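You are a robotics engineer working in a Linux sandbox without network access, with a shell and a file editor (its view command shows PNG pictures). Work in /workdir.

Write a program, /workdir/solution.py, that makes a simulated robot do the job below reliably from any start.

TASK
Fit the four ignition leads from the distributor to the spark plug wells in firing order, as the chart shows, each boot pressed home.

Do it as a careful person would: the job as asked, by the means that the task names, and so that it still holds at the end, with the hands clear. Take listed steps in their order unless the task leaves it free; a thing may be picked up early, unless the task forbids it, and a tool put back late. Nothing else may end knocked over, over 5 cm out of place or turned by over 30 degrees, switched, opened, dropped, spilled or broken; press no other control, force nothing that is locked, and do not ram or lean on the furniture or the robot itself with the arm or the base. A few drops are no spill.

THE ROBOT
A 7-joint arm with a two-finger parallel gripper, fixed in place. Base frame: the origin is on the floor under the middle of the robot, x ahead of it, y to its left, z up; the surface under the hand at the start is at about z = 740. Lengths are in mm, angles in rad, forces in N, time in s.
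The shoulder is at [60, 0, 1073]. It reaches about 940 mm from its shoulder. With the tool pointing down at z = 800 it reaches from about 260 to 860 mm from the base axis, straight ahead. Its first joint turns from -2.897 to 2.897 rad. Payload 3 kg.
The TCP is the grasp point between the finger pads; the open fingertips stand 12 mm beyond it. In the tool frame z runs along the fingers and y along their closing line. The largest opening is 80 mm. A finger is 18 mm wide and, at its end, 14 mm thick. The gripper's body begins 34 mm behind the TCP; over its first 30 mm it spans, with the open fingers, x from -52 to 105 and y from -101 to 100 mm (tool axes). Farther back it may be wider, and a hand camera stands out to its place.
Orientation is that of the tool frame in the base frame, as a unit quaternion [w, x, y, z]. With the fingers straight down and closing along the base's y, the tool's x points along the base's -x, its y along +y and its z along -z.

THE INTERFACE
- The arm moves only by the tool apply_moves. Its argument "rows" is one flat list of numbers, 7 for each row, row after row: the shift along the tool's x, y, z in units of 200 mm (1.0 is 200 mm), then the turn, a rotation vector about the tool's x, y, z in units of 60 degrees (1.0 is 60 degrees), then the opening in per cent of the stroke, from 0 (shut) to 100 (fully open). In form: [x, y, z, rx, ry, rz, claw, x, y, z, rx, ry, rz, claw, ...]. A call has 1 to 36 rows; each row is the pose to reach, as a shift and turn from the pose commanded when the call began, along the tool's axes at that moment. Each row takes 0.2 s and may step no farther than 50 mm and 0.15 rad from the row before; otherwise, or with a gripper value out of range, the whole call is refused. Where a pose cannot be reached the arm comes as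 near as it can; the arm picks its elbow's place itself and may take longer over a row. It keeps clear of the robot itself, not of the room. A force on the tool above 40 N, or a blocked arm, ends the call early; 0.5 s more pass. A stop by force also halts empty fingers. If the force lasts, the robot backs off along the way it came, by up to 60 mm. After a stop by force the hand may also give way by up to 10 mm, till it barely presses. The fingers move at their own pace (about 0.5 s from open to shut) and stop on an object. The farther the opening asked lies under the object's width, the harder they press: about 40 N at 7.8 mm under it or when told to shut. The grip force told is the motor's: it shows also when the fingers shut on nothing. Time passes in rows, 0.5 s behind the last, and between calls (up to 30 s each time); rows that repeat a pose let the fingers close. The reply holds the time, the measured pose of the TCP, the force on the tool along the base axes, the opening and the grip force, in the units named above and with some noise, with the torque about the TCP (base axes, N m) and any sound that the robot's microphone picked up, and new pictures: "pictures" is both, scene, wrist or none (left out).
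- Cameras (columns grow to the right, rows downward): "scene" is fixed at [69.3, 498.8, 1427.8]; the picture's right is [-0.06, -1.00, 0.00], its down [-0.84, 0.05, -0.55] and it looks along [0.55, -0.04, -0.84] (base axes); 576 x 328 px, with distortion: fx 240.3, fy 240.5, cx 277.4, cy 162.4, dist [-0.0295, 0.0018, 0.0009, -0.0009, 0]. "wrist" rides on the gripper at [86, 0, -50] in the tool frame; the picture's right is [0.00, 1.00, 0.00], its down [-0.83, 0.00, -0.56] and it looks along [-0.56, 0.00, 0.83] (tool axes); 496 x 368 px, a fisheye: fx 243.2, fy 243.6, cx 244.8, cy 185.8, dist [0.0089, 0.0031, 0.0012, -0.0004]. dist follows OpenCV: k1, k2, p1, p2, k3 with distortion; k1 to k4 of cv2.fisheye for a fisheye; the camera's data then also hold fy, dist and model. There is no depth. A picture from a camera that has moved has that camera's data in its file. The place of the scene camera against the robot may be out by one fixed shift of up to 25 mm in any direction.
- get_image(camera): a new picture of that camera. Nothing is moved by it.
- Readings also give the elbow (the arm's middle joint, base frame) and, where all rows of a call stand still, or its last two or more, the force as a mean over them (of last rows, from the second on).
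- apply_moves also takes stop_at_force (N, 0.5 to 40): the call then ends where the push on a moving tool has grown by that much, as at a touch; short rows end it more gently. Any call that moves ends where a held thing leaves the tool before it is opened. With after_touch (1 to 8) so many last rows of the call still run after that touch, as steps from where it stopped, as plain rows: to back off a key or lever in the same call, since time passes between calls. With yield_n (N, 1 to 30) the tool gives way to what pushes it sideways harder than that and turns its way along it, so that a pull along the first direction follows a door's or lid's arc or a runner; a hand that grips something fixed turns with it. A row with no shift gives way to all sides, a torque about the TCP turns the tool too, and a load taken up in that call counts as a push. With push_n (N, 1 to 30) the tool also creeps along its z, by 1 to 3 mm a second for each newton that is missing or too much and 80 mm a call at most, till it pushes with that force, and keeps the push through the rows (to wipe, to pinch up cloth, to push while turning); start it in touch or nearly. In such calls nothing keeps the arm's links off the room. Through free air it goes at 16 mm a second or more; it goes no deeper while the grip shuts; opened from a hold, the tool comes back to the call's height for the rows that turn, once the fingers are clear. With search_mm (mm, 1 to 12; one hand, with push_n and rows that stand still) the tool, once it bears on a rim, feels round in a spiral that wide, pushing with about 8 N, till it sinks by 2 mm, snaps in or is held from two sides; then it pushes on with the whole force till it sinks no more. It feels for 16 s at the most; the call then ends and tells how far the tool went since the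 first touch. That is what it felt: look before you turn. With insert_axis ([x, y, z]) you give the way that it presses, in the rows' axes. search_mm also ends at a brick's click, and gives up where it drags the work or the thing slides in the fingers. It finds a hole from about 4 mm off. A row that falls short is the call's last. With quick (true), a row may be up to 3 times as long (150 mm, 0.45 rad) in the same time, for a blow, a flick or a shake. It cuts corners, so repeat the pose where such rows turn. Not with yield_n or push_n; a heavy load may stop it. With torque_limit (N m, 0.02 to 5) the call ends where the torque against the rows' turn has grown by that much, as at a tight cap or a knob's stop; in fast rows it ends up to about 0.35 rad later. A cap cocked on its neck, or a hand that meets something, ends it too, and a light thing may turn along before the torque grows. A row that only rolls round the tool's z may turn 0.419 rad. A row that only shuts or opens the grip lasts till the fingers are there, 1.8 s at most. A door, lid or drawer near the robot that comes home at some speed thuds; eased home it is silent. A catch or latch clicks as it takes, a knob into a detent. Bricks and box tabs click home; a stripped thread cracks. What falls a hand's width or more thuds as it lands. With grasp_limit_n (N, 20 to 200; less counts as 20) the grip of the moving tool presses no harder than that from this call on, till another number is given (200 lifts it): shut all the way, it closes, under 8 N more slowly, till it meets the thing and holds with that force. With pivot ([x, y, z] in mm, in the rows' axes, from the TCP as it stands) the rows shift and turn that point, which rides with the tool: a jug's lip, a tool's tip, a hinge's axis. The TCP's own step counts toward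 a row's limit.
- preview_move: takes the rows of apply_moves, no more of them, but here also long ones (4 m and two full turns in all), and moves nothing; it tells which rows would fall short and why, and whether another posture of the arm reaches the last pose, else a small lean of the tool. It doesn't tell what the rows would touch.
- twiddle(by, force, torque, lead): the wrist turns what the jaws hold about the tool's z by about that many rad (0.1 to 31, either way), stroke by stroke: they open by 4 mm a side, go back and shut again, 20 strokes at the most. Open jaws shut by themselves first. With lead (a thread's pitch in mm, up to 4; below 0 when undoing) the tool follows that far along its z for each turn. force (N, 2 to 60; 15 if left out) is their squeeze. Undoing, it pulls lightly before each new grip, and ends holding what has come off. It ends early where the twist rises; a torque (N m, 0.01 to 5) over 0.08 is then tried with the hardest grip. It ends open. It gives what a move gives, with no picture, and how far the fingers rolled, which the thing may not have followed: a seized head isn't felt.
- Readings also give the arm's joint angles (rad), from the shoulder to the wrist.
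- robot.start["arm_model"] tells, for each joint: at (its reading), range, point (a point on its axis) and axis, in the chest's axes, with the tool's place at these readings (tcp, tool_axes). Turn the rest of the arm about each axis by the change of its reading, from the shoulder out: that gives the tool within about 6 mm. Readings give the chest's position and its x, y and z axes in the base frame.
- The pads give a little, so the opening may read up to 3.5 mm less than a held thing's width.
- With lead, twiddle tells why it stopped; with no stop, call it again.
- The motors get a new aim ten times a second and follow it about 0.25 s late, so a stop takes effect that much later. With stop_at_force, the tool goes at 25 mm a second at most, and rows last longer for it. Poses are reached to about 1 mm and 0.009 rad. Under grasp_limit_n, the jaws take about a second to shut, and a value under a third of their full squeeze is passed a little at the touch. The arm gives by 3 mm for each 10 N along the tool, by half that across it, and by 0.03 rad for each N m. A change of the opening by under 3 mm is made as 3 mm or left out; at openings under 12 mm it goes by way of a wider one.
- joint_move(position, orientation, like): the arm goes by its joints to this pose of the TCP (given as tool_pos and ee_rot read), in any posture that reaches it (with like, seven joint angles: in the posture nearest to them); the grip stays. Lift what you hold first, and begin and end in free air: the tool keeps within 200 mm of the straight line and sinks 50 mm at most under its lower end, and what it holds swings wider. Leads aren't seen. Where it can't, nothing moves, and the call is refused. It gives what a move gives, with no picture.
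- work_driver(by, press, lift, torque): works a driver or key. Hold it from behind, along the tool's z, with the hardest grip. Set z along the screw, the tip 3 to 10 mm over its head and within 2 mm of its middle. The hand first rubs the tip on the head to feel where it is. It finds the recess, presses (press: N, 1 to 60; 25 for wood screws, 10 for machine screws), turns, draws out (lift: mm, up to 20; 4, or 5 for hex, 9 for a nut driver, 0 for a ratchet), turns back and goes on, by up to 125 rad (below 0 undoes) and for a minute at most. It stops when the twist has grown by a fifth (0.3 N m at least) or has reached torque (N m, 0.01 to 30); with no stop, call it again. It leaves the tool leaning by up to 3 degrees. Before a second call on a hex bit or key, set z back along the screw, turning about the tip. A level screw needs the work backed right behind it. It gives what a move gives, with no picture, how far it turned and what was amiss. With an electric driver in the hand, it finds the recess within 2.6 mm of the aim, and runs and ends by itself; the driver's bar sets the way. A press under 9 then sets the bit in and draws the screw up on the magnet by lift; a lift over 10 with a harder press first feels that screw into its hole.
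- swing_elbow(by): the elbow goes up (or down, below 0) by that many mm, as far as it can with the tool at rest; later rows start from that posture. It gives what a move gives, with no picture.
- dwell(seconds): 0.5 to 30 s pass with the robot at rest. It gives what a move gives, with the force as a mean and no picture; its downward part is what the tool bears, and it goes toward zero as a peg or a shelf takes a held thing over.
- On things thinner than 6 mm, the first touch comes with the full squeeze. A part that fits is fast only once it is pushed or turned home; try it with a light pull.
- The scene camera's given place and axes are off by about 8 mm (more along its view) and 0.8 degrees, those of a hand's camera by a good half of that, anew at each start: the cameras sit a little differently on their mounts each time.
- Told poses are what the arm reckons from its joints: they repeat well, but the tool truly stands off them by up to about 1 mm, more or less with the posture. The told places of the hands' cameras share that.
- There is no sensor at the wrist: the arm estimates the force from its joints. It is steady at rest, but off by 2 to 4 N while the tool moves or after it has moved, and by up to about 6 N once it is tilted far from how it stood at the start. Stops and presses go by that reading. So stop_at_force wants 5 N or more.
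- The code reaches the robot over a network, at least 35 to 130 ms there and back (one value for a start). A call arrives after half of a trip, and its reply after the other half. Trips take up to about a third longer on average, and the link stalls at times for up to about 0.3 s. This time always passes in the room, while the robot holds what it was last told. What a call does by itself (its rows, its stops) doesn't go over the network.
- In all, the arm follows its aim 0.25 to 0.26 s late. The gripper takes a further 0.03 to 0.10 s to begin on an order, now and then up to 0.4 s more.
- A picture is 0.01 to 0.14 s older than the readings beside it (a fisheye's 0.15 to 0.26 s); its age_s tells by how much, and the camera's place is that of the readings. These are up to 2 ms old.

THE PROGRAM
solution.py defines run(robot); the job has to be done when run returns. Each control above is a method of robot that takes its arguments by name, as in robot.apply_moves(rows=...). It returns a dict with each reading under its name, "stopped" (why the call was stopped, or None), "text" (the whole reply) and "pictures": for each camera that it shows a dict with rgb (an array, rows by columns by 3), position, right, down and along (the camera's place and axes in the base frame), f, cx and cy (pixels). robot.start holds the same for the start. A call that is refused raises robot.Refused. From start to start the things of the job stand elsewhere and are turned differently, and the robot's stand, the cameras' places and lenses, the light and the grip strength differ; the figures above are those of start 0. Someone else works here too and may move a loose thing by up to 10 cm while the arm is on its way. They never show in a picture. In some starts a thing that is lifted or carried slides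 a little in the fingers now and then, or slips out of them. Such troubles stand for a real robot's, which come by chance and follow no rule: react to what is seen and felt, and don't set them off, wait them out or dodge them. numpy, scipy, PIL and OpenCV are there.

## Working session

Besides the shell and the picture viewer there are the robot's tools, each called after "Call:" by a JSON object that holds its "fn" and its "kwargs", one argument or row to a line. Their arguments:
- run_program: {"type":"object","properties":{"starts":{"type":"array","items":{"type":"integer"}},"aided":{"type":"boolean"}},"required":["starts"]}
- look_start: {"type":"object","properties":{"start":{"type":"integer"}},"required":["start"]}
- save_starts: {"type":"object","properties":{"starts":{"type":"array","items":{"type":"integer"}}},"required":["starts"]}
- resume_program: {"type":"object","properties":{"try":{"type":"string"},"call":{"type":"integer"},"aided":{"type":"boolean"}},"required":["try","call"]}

Start 0 reads:
t: 0.0
tool_pos: [397.7, 101.4, 1118.2]
ee_rot: [0.0, 0.0, 1.0, 0.0]
contact_force: [0.0, 0.0, 0.0]
moment: [0.0, 0.0, 0.0]
gripper_width: 80.0
finger_force: 0.0
joint angles: [0.258, -0.648, 0.028, 2.557, 0.017, 1.234, 0.276]
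elbow: [-61.7, -30.0, 1374.9]
chest position: [-0.0, 0.1, 1072.9]
chest axes: [[1.0, 0.0, 0.0], [0.0, 1.0, 0.0], [0.0, 0.0, 1.0]]
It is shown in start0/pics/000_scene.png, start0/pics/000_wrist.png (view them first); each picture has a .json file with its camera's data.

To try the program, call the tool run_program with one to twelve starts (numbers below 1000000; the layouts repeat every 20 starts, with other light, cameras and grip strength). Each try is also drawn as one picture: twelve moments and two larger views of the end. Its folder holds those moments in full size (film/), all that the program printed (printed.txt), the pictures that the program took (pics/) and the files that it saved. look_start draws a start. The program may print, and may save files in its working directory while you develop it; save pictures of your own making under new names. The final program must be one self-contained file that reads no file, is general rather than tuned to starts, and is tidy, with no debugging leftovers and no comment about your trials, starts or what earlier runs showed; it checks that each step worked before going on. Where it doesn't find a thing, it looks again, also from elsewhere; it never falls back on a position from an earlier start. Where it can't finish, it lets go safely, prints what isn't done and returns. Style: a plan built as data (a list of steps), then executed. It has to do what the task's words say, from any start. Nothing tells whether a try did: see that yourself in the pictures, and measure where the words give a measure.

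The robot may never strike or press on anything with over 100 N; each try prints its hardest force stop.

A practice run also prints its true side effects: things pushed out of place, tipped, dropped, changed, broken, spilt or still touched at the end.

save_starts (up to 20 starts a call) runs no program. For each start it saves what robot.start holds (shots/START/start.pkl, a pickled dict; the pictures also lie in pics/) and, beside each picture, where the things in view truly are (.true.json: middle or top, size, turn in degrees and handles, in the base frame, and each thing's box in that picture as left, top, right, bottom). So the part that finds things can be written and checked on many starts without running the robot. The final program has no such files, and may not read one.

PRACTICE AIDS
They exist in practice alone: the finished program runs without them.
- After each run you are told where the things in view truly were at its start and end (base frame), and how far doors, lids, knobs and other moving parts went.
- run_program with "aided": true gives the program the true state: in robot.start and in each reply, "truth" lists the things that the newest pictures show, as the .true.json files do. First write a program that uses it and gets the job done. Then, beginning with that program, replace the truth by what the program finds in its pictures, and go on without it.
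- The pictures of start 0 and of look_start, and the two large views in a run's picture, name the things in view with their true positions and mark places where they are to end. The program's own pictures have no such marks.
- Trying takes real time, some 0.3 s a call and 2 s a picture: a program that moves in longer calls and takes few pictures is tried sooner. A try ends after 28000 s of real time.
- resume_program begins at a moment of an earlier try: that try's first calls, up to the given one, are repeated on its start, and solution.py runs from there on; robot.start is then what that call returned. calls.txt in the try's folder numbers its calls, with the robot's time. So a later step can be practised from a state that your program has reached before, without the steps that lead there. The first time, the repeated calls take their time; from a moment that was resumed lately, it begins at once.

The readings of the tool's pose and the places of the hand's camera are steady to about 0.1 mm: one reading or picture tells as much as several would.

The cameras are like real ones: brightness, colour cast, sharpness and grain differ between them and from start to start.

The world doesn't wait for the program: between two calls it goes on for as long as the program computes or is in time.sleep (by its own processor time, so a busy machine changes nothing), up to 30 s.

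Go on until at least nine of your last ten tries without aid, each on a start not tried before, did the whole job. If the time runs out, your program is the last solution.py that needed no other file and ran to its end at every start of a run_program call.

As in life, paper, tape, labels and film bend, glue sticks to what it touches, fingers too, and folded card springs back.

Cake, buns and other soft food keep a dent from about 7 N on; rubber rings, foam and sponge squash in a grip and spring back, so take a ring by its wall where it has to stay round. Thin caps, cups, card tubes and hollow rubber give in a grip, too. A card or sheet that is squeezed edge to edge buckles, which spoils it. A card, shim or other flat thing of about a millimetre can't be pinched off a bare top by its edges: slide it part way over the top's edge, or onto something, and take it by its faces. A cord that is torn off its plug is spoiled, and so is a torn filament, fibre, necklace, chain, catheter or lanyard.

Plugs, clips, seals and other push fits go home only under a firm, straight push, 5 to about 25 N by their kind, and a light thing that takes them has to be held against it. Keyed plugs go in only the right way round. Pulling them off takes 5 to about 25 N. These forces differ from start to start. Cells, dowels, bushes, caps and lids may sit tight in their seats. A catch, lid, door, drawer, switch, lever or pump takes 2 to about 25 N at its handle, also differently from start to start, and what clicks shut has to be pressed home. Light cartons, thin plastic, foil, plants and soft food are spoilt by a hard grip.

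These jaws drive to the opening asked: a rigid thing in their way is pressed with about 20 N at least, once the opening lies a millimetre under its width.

```bash
cd /workdir && ls -laR . | head -50 && cat start0/pics/*.json
```

```text
.:
total 16
drwxr-xr-x  4 agent agent 4096 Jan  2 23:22 .
drwxr-xr-x 22 root  root  4096 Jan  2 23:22 ..
drwxr-xr-x  2 agent agent 4096 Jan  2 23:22 pics
drwxr-xr-x  3 agent agent 4096 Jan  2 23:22 start0

./pics:
total 8
drwxr-xr-x 2 agent agent 4096 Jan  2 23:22 .
drwxr-xr-x 4 agent agent 4096 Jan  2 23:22 ..

./start0:
total 12
drwxr-xr-x 3 agent agent 4096 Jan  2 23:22 .
drwxr-xr-x 4 agent agent 4096 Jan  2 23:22 ..
drwxr-xr-x 2 agent agent 4096 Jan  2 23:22 pics

./start0/pics:
total 636
drwxr-xr-x 2 agent agent   4096 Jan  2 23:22 .
drwxr-xr-x 3 agent agent   4096 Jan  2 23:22 ..
-rw-r--r-- 1 agent agent    274 Jan  1  1970 000_scene.json
-rw-r--r-- 1 agent agent 330012 Jan  1  1970 000_scene.png
-rw-r--r-- 1 agent agent    268 Jan  1  1970 000_wrist.json
-rw-r--r-- 1 agent agent 302868 Jan  1  1970 000_wrist.png
{"position": [69.3, 498.8, 1427.8], "right": [-0.0645, -0.9979, 0.0], "down": [-0.8357, 0.054, -0.5465], "along": [0.5454, -0.0353, -0.8374], "f": 240.3, "cx": 277.4, "cy": 162.4, "fy": 240.5, "dist": [-0.0295, 0.0018, 0.0009, -0.0009, 0], "model": "radial", "age_s": 0.072}{"position": [312.2, 103.2, 1168.7], "right": [-0.0013, 1.0, -0.0005], "down": [0.8271, 0.0013, 0.562], "along": [0.562, 0.0003, -0.8271], "f": 243.2, "cx": 244.8, "cy": 185.8, "fy": 243.6, "dist": [0.0089, 0.0031, 0.0012, -0.0004], "model": "fisheye", "age_s": 0.183}
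```

View /workdir/start0/pics/000_scene.png

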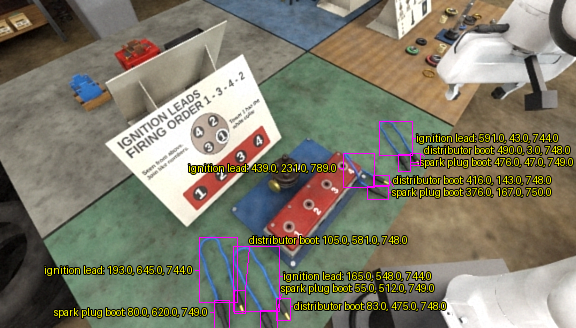

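View /workdir/start0/pics/000_wrist.png

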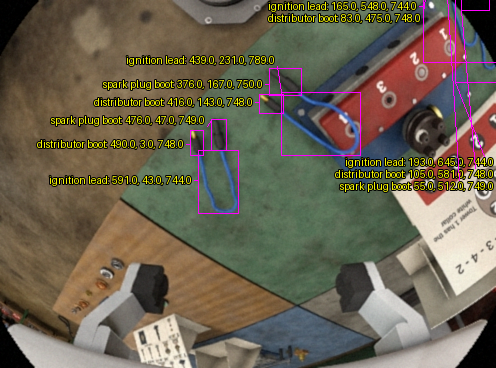

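Call:
{"fn": "save_starts", "kwargs": {
  "starts": [0,1,2,3,4,5,6,7,8,9,10,11,12,13,14,15,16,17,18,19]
}}

```text
shots/0: start.pkl, pics/000_scene.true.json, pics/000_wrist.true.json
shots/1: start.pkl, pics/000_scene.true.json, pics/000_wrist.true.json
shots/2: start.pkl, pics/000_scene.true.json, pics/000_wrist.true.json
shots/3: start.pkl, pics/000_scene.true.json, pics/000_wrist.true.json
shots/4: start.pkl, pics/000_scene.true.json, pics/000_wrist.true.json
shots/5: start.pkl, pics/000_scene.true.json, pics/000_wrist.true.json
shots/6: start.pkl, pics/000_scene.true.json, pics/000_wrist.true.json
shots/7: start.pkl, pics/000_scene.true.json, pics/000_wrist.true.json
shots/8: start.pkl, pics/000_scene.true.json, pics/000_wrist.true.json
shots/9: start.pkl, pics/000_scene.true.json, pics/000_wrist.true.json
shots/10: start.pkl, pics/000_scene.true.json, pics/000_wrist.true.json
shots/11: start.pkl, pics/000_scene.true.json, pics/000_wrist.true.json
shots/12: start.pkl, pics/000_scene.true.json, pics/000_wrist.true.json
shots/13: start.pkl, pics/000_scene.true.json, pics/000_wrist.true.json
shots/14: start.pkl, pics/000_scene.true.json, pics/000_wrist.true.json
shots/15: start.pkl, pics/000_scene.true.json, pics/000_wrist.true.json
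shots/16: start.pkl, pics/000_scene.true.json, pics/000_wrist.true.json
shots/17: start.pkl, pics/000_scene.true.json, pics/000_wrist.true.json
shots/18: start.pkl, pics/000_scene.true.json, pics/000_wrist.true.json
shots/19: start.pkl, pics/000_scene.true.json, pics/000_wrist.true.json
```

```bash
cd /workdir && ls -R shots/0; cat shots/0/pics/000_scene.true.json; echo; cat shots/0/pics/000_wrist.true.json; echo; python3 -c "
import pickle
d=pickle.load(open('shots/0/start.pkl','rb'))
for k,v in d.items():
    if k!='pictures': print(k,v)
for k,v in d['pictures'].items():
    print(k,{a:(b if a!='rgb' else b.shape) for a,b in v.items()})
"; nproc; free -g; python3 -c "import cv2,scipy,numpy,sys;print(cv2.__version__,scipy.__version__,numpy.__version__,sys.version)"; pip list 2>/dev/null
```

```text
shots/0:
pics
start.pkl

shots/0/pics:
000_scene.json
000_scene.png
000_scene.true.json
000_wrist.json
000_wrist.png
000_wrist.true.json
{"time_s": 0.0, "things": [{"name": "ignition lead", "centre": [193.0, 645.0, 744.0], "corners": [[126.0, 590.0, 748.0], [262.0, 653.0, 743.0], [246.0, 690.0, 743.0], [108.0, 632.0, 749.0]], "top_z": 749.0, "box": [199, 237, 237, 302]}, {"name": "spark plug boot", "centre": [80.0, 620.0, 749.0], "size": [19.0, 19.0, 62.0], "yaw": -66.0, "tilt": 90, "foot_top_z": [740.0, 759.0], "box": [214, 300, 229, 329]}, {"name": "distributor boot", "centre": [105.0, 581.0, 748.0], "size": [16.0, 16.0, 49.0], "yaw": -67.0, "tilt": 90, "foot_top_z": [740.0, 756.0], "box": [234, 290, 245, 313]}, {"name": "ignition lead", "centre": [165.0, 548.0, 744.0], "corners": [[104.0, 487.0, 748.0], [232.0, 563.0, 743.0], [212.0, 598.0, 743.0], [81.0, 527.0, 749.0]], "top_z": 749.0, "box": [233, 246, 279, 311]}, {"name": "spark plug boot", "centre": [55.0, 512.0, 749.0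], "size": [19.0, 19.0, 62.0], "yaw": -60.0, "tilt": 90, "foot_top_z": [740.0, 759.0], "box": [260, 310, 277, 339]}, {"name": "distributor boot", "centre": [83.0, 475.0, 748.0], "size": [16.0, 16.0, 49.0], "yaw": -60.0, "tilt": 90, "foot_top_z": [740.0, 756.0], "box": [276, 298, 290, 320]}, {"name": "ignition lead", "centre": [439.0, 231.0, 789.0], "corners": [[394.0, 190.0, 750.0], [431.0, 162.0, 748.0], [479.0, 259.0, 810.0], [445.0, 272.0, 842.0]], "top_z": 843.0, "box": [343, 153, 374, 187]}, {"name": "spark plug boot", "centre": [376.0, 167.0, 750.0], "size": [19.0, 19.0, 62.0], "yaw": -38.0, "tilt": 89, "foot_top_z": [740.0, 759.0], "box": [367, 186, 388, 199]}, {"name": "distributor boot", "centre": [416.0, 143.0, 748.0], "size": [16.0, 16.0, 49.0], "yaw": -38.0, "tilt": 91, "foot_top_z": [740.0, 757.0], "box": [373, 175, 389, 185]}, {"name": "ignition lead", "centre": [591.0, 43.0, 744.0], "corners": [[513.0, 7.0, 748.0], [660.0, 34.0, 743.0], [654.0, 74.0, 743.0], [506.0, 52.0, 749.0]], "top_z": 749.0, "box": [379, 121, 412, 155]}, {"name": "spark plug boot", "centre": [476.0, 47.0, 749.0], "size": [19.0, 19.0, 62.0], "yaw": -81.0, "tilt": 90, "foot_top_z": [740.0, 759.0], "box": [398, 154, 410, 171]}, {"name": "distributor boot", "centre": [490.0, 3.0, 748.0], "size": [16.0, 16.0, 49.0], "yaw": -81.0, "tilt": 90, "foot_top_z": [740.0, 756.0], "box": [410, 153, 420, 165]}]}
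{"time_s": 0.0, "things": [{"name": "ignition lead", "centre": [193.0, 645.0, 744.0], "corners": [[126.0, 590.0, 748.0], [262.0, 653.0, 743.0], [246.0, 690.0, 743.0], [108.0, 632.0, 749.0]], "top_z": 749.0, "box": [455, -10, 513, 82]}, {"name": "spark plug boot", "centre": [80.0, 620.0, 749.0], "size": [19.0, 19.0, 62.0], "yaw": -66.0, "tilt": 90, "foot_top_z": [740.0, 759.0]}, {"name": "distributor boot", "centre": [105.0, 581.0, 748.0], "size": [16.0, 16.0, 49.0], "yaw": -67.0, "tilt": 90, "foot_top_z": [740.0, 756.0], "box": [461, -27, 489, 10]}, {"name": "ignition lead", "centre": [165.0, 548.0, 744.0], "corners": [[104.0, 487.0, 748.0], [232.0, 563.0, 743.0], [212.0, 598.0, 743.0], [81.0, 527.0, 749.0]], "top_z": 749.0, "box": [423, -47, 499, 62]}, {"name": "spark plug boot", "centre": [55.0, 512.0, 749.0], "size": [19.0, 19.0, 62.0], "yaw": -60.0, "tilt": 90, "foot_top_z": [740.0, 759.0], "box": [446, -46, 472, -19]}, {"name": "distributor boot", "centre": [83.0, 475.0, 748.0], "size": [16.0, 16.0, 49.0], "yaw": -60.0, "tilt": 90, "foot_top_z": [740.0, 756.0], "box": [427, -53, 457, -17]}, {"name": "ignition lead", "centre": [439.0, 231.0, 789.0], "corners": [[394.0, 190.0, 750.0], [431.0, 162.0, 748.0], [479.0, 259.0, 810.0], [445.0, 272.0, 842.0]], "top_z": 843.0, "box": [281, 92, 360, 155]}, {"name": "spark plug boot", "centre": [376.0, 167.0, 750.0], "size": [19.0, 19.0, 62.0], "yaw": -38.0, "tilt": 89, "foot_top_z": [740.0, 759.0], "box": [269, 68, 301, 95]}, {"name": "distributor boot", "centre": [416.0, 143.0, 748.0], "size": [16.0, 16.0, 49.0], "yaw": -38.0, "tilt": 91, "foot_top_z": [740.0, 757.0], "box": [259, 94, 283, 113]}, {"name": "ignition lead", "centre": [591.0, 43.0, 744.0], "corners": [[513.0, 7.0, 748.0], [660.0, 34.0, 743.0], [654.0, 74.0, 743.0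], [506.0, 52.0, 749.0]], "top_z": 749.0, "box": [198, 150, 238, 213]}, {"name": "spark plug boot", "centre": [476.0, 47.0, 749.0], "size": [19.0, 19.0, 62.0], "yaw": -81.0, "tilt": 90, "foot_top_z": [740.0, 759.0], "box": [211, 119, 226, 150]}, {"name": "distributor boot", "centre": [490.0, 3.0, 748.0], "size": [16.0, 16.0, 49.0], "yaw": -81.0, "tilt": 90, "foot_top_z": [740.0, 756.0], "box": [190, 130, 203, 155]}]}
stopped None
text t: 0.0
tool_pos: [397.7, 101.4, 1118.2]
ee_rot: [0.0, 0.0, 1.0, 0.0]
contact_force: [0.0, 0.0, 0.0]
moment: [0.0, 0.0, 0.0]
gripper_width: 80.0
finger_force: 0.0
joint angles: [0.258, -0.648, 0.028, 2.557, 0.017, 1.234, 0.276]
elbow: [-61.7, -30.0, 1374.9]
chest position: [-0.0, 0.1, 1072.9]
chest axes: [[1.0, 0.0, 0.0], [0.0, 1.0, 0.0], [0.0, 0.0, 1.0]]
t 0.0
tool_pos [397.7, 101.4, 1118.2]
ee_rot [0.0, 0.0, 1.0, 0.0]
contact_force [0.0, 0.0, 0.0]
moment [0.0, 0.0, 0.0]
gripper_width 80.0
finger_force 0.0
joint angles [0.258, -0.648, 0.028, 2.557, 0.017, 1.234, 0.276]
elbow [-61.7, -30.0, 1374.9]
chest position [-0.0, 0.1, 1072.9]
chest axes [[1.0, 0.0, 0.0], [0.0, 1.0, 0.0], [0.0, 0.0, 1.0]]
arm_model {'at': [0.25883, -0.64839, 0.0281, 2.55656, 0.01798, 1.2336, 0.27524], 'range': [[-2.86234, 2.86234], [-1.72788, 1.72788], [-2.86234, 2.86234], [0.10472, 3.03687], [-2.86234, 2.86234], [-0.57596, 3.12414], [-3.64774, 2.07694]], 'point': [[60.0, 0.0, 0.0], [60.0, 0.0, 0.0], [-124.5, -48.9, 251.9], [-61.5, -29.8, 301.7], [313.1, 77.6, 252.3], [313.1, 77.6, 252.3], [397.7, 101.5, 145.3]], 'axis': [[0.0, 0.0, 1.0], [-0.256, 0.9667, 0.0], [-0.5837, -0.1546, 0.7971], [-0.2775, 0.9606, -0.0169], [0.908, 0.2565, -0.3313], [-0.2719, 0.9623, 0.0], [-0.0004, -0.0002, -1.0]], 'slides': [False, False, False, False, False, False, False], 'tcp': [397.7, 101.5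, 45.3], 'tool_axes': [[-1.0, -0.0001, 0.0004], [-0.0001, 1.0, -0.0002], [-0.0004, -0.0002, -1.0]]}
scene {'position': array([  69.3,  498.8, 1427.8]), 'right': array([-0.0645, -0.9979,  0.    ]), 'down': array([-0.8357,  0.054 , -0.5465]), 'along': array([ 0.5454, -0.0353, -0.8374]), 'f': 240.3, 'cx': 277.4, 'cy': 162.4, 'fy': 240.5, 'dist': array([-0.0295,  0.0018,  0.0009, -0.0009,  0.    ]), 'model': 'radial', 'age_s': 0.072, 'rgb': (328, 576, 3)}
wrist {'position': array([ 312.2,  103.2, 1168.7]), 'right': array([-1.3e-03,  1.0e+00, -5.0e-04]), 'down': array([0.8271, 0.0013, 0.562 ]), 'along': array([ 5.620e-01,  3.000e-04, -8.271e-01]), 'f': 243.2, 'cx': 244.8, 'cy': 185.8, 'fy': 243.6, 'dist': array([ 0.0089,  0.0031,  0.0012, -0.0004]), 'model': 'fisheye', 'age_s': 0.183, 'rgb': (368, 496, 3)}
2
               total        used        free      shared  buff/cache   available
Mem:               3           0           3           0           0           3
Swap:              0           0           0
4.12.0 1.16.1 2.3.5 3.13.15 (main, Aug  5 2026, 12:25:43) [GCC 15.3.0]
```

```bash
cd /workdir && mkdir -p tmp && cat > tools.py <<'E'
import pickle,cv2,numpy as np,json
def load(s): return pickle.load(open(f'/workdir/shots/{s}/start.pkl','rb'))
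def save(name,rgb,scale=1):
    im=cv2.resize(rgb,None,fx=scale,fy=scale,interpolation=cv2.INTER_CUBIC) if scale!=1 else rgb
    cv2.imwrite('/workdir/tmp/'+name,im[...,::-1] if im.ndim==3 else im)
def tile(ims,n):
    h=max(i.shape[0] for i in ims);w=max(i.shape[1] for i in ims)
    rows=(len(ims)+n-1)//n
    o=np.zeros((rows*h,n*w,3),np.uint8)
    for k,i in enumerate(ims):
        if i.ndim==2:i=np.dstack([i]*3)
        o[k//n*h:k//n*h+i.shape[0],k%n*w:k%n*w+i.shape[1]]=i
    return o
E
python3 -c "
from tools import *
for g in range(4):
    ims=[]
    for s in range(g*6,min(20,g*6+6)):
        d=load(s); im=d['pictures']['scene']['rgb'].copy(); cv2.putText(im,str(s),(5,25),0,0.9,(255,255,0),2); ims.append(im)
    save(f'sc{g}.png',tile(ims,2),1.6)
for s in range(20):
    d=load(s);print(s,d['tool_pos'],d['ee_rot'],d['joint angles'],d['chest position'],d['pictures']['scene']['position'],d['pictures']['scene']['along'],d['pictures']['scene']['rgb'].shape,d['pictures']['scene']['f'],d['pictures']['wrist']['rgb'].shape,d['pictures']['wrist']['f'],d['pictures']['wrist']['position']-d['tool_pos'],d['pictures']['wrist']['along'])
"; python3 -c "import torch"; python3 -c "import sklearn"; python3 -c "import mujoco"; python3 -c "import numba"; which gcc g++ cc
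```

```text
0 [397.7, 101.4, 1118.2] [0.0, 0.0, 1.0, 0.0] [0.258, -0.648, 0.028, 2.557, 0.017, 1.234, 0.276] [-0.0, 0.1, 1072.9] [  69.3  498.8 1427.8] [ 0.5454 -0.0353 -0.8374] (328, 576, 3) 240.3 (368, 496, 3) 243.2 [-85.5   1.8  50.5] [ 5.620e-01  3.000e-04 -8.271e-01]
1 [89.0, 484.4, 1061.0] [0.0, 0.0, 1.0, 0.0] [1.251, -0.18, 0.251, 2.295, 0.052, 1.021, 1.471] [0.1, 0.0, 1073.1] [ 390.2  637.7 1425.7] [-0.2775 -0.345  -0.8967] (328, 576, 3) 265.8 (368, 496, 3) 243.2 [-85.4   1.3  50.2] [ 5.629e-01 -6.000e-04 -8.266e-01]
2 [396.3, 326.0, 1072.0] [0.0, 0.0, 1.0, 0.0] [0.768, -0.236, 0.002, 2.33, 0.0, 1.047, 0.768] [-0.1, 0.0, 1072.9] [  49.9  630.7 1427.8] [-0.003  -0.5438 -0.8392] (328, 576, 3) 239.1 (368, 496, 3) 243.2 [-85.5   1.5  50.2] [ 5.636e-01 -6.000e-04 -8.261e-01]
3 [393.1, 398.8, 1025.8] [0.0, 0.0, 1.0, 0.0] [0.866, -0.033, 0.009, 2.231, 0.0, 0.942, 0.874] [-0.0, -0.1, 1072.9] [  67.3  499.7 1266.5] [ 0.487  -0.0088 -0.8734] (328, 576, 3) 218.9 (368, 496, 3) 243.2 [-85.7   1.4  50.1] [ 0.5621 -0.0009 -0.8271]
4 [279.1, 434.0, 1040.1] [0.0, 0.0, 1.0, 0.0] [1.101, -0.148, 0.002, 2.323, 0.0, 0.965, 1.105] [0.1, 0.2, 1072.8] [ 219.9  635.9 1265. ] [-0.0044 -0.3981 -0.9173] (328, 576, 3) 212.8 (368, 496, 3) 243.2 [-85.8   1.6  50.6] [ 5.618e-01  3.000e-04 -8.273e-01]
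5 [422.1, 321.4, 1115.2] [0.0, 0.0, 1.0, 0.0] [0.7, -0.222, 0.024, 2.201, 0.005, 1.162, 0.721] [0.1, 0.1, 1073.0] [ 228.1  639.  1424.8] [ 0.228  -0.311  -0.9227] (328, 576, 3) 216.2 (368, 496, 3) 243.2 [-85.6   1.9  50.3] [ 5.619e-01  3.000e-04 -8.272e-01]
6 [434.8, -209.7, 1065.1] [0.0, 0.0, 1.0, 0.0] [0.061, -0.407, -0.536, 2.452, -0.234, 1.058, -0.321] [-0.0, -0.1, 1073.0] [ 240.3  483.6 1273.6] [ 0.5728 -0.4638 -0.6758] (328, 576, 3) 232.6 (368, 496, 3) 243.2 [-85.4   1.8  50.3] [ 0.5616  0.0021 -0.8274]
7 [480.1, 204.9, 1072.3] [0.001, 0.001, 1.0, 0.0] [0.443, -0.239, 0.01, 2.334, 0.003, 1.047, 0.452] [0.1, -0.1, 1072.9] [  58.7  634.1 1427. ] [ 0.2466 -0.4487 -0.859 ] (328, 576, 3) 236.6 (368, 496, 3) 243.2 [-85.8   1.7  50.1] [ 5.653e-01  4.000e-04 -8.248e-01]
8 [238.1, 434.3, 1074.8] [-0.001, 0.002, 1.0, 0.0] [1.171, -0.234, 0.01, 2.32, 0.003, 1.056, 1.182] [0.2, -0.1, 1072.9] [ 394.6  631.7 1267.6] [-0.1524 -0.5159 -0.843 ] (328, 576, 3) 226.7 (368, 496, 3) 243.2 [-85.3   2.2  50.2] [ 0.56   -0.0018 -0.8285]
9 [382.1, -117.3, 1113.1] [0.0, 0.001, 1.0, 0.0] [-0.328, -0.681, -0.017, 2.592, -0.01, 1.23, -0.337] [0.1, -0.0, 1072.8] [ 214.9 -631.3 1427.8] [-0.1439  0.5288 -0.8365] (328, 576, 3) 238.7 (368, 496, 3) 243.2 [-85.6   1.6  50.3] [ 5.609e-01 -1.000e-04 -8.279e-01]
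10 [376.9, 144.9, 1123.1] [-0.002, -0.001, 1.0, 0.0] [0.386, -0.661, 0.037, 2.553, 0.024, 1.255, 0.403] [0.0, 0.0, 1072.7] [ 392.4  634.7 1266.4] [-0.2143 -0.4302 -0.8769] (328, 576, 3) 199.5 (368, 496, 3) 243.2 [-85.2   1.3  50.4] [ 0.5589  0.0018 -0.8292]
11 [119.1, 410.4, 1071.6] [0.0, 0.0, 1.0, 0.002] [1.337, -0.407, 0.086, 2.491, 0.038, 1.052, 1.396] [-0.1, 0.2, 1072.9] [ 417.  -478.1 1435.3] [ 0.4791  0.6175 -0.6238] (328, 576, 3) 211.5 (368, 496, 3) 243.2 [-85.3   1.8  50.1] [ 5.621e-01 -4.000e-04 -8.271e-01]
12 [-36.0, 383.5, 1087.8] [0.0, 0.0, 1.0, 0.001] [1.257, -0.553, 0.503, 2.505, 0.281, 1.148, 1.576] [-0.0, 0.0, 1072.9] [ 217.2  641.3 1423.2] [-0.0789 -0.2455 -0.9662] (328, 576, 3) 212.5 (368, 496, 3) 243.2 [-85.7   1.4  50.1] [ 5.637e-01  7.000e-04 -8.260e-01]
13 [401.3, 390.3, 1043.3] [0.0, 0.0, 1.0, 0.0] [0.831, -0.056, 0.023, 2.211, 0.002, 0.986, 0.852] [0.0, 0.1, 1073.1] [  65.9 -625.  1438. ] [ 0.4487  0.7031 -0.5517] (328, 576, 3) 265.0 (368, 496, 3) 243.2 [-85.4   1.7  50.2] [ 5.635e-01  3.000e-04 -8.262e-01]
14 [391.5, 123.6, 1124.6] [0.0, 0.0, 1.0, 0.0] [0.318, -0.648, 0.033, 2.539, 0.021, 1.25, 0.337] [0.1, 0.1, 1073.1] [ 235.3  506.5 1266.1] [ 0.4326  0.1815 -0.8831] (328, 576, 3) 199.5 (368, 496, 3) 243.2 [-85.6   1.5  50.2] [ 0.5619  0.001  -0.8272]
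15 [402.2, 79.2, 1072.9] [-0.001, -0.001, 1.0, -0.001] [0.227, -0.621, 0.0, 2.656, -0.002, 1.108, 0.227] [0.1, -0.1, 1073.0] [ 231.8  494.7 1424.5] [ 0.3328 -0.1498 -0.931 ] (328, 576, 3) 230.0 (368, 496, 3) 243.2 [-85.7   1.6  50.3] [ 5.624e-01 -3.000e-04 -8.268e-01]
16 [356.5, 431.8, 1049.0] [0.0, 0.0, 1.0, 0.0] [0.965, -0.047, 0.003, 2.185, 0.0, 1.004, 0.969] [0.1, 0.0, 1073.0] [ 390.6  648.4 1423.3] [-0.264  -0.0451 -0.9635] (328, 576, 3) 236.1 (368, 496, 3) 243.2 [-85.6   1.4  50.2] [ 0.5623  0.0013 -0.8269]
17 [359.3, 344.1, 1049.1] [0.0, 0.0, 1.0, 0.0] [0.848, -0.248, 0.005, 2.405, 0.002, 0.984, 0.853] [-0.1, -0.0, 1072.9] [  71.1  507.1 1269.9] [ 0.5952  0.201  -0.7781] (328, 576, 3) 254.2 (368, 496, 3) 243.2 [-85.6   1.6  50.5] [ 5.628e-01  8.000e-04 -8.266e-01]
18 [372.0, 311.4, 1054.2] [0.0, 0.0, 1.0, 0.0] [0.782, -0.302, 0.002, 2.443, 0.0, 1.0, 0.784] [0.2, 0.1, 1072.9] [ 409.6 -627.7 1431.6] [ 0.2701  0.6282 -0.7297] (328, 576, 3) 231.2 (368, 496, 3) 243.2 [-85.4   1.6  50.2] [ 5.615e-01 -2.000e-04 -8.275e-01]
19 [374.6, 166.9, 1125.0] [0.0, -0.001, 1.0, 0.0] [0.438, -0.639, 0.042, 2.532, 0.026, 1.248, 0.463] [-0.0, 0.1, 1072.9] [ 236.4 -473.9 1439.9] [ 0.4635  0.7357 -0.4939] (328, 576, 3) 275.3 (368, 496, 3) 243.2 [-85.1   1.5  49.6] [ 0.5623  0.0019 -0.827 ]Traceback (most recent call last):
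  File "<string>", line 1, in <module>
    import torch
ModuleNotFoundError: No module named 'torch'
Traceback (most recent call last):
  File "<string>", line 1, in <module>
    import sklearn
ModuleNotFoundError: No module named 'sklearn'
Traceback (most recent call last):
  File "<string>", line 1, in <module>
    import numba
ModuleNotFoundError: No module named 'numba'
which: no gcc in (/usr/local/sbin:/usr/local/bin:/usr/sbin:/usr/bin:/sbin:/bin)
which: no g++ in (/usr/local/sbin:/usr/local/bin:/usr/sbin:/usr/bin:/sbin:/bin)
which: no cc in (/usr/local/sbin:/usr/local/bin:/usr/sbin:/usr/bin:/sbin:/bin)
```

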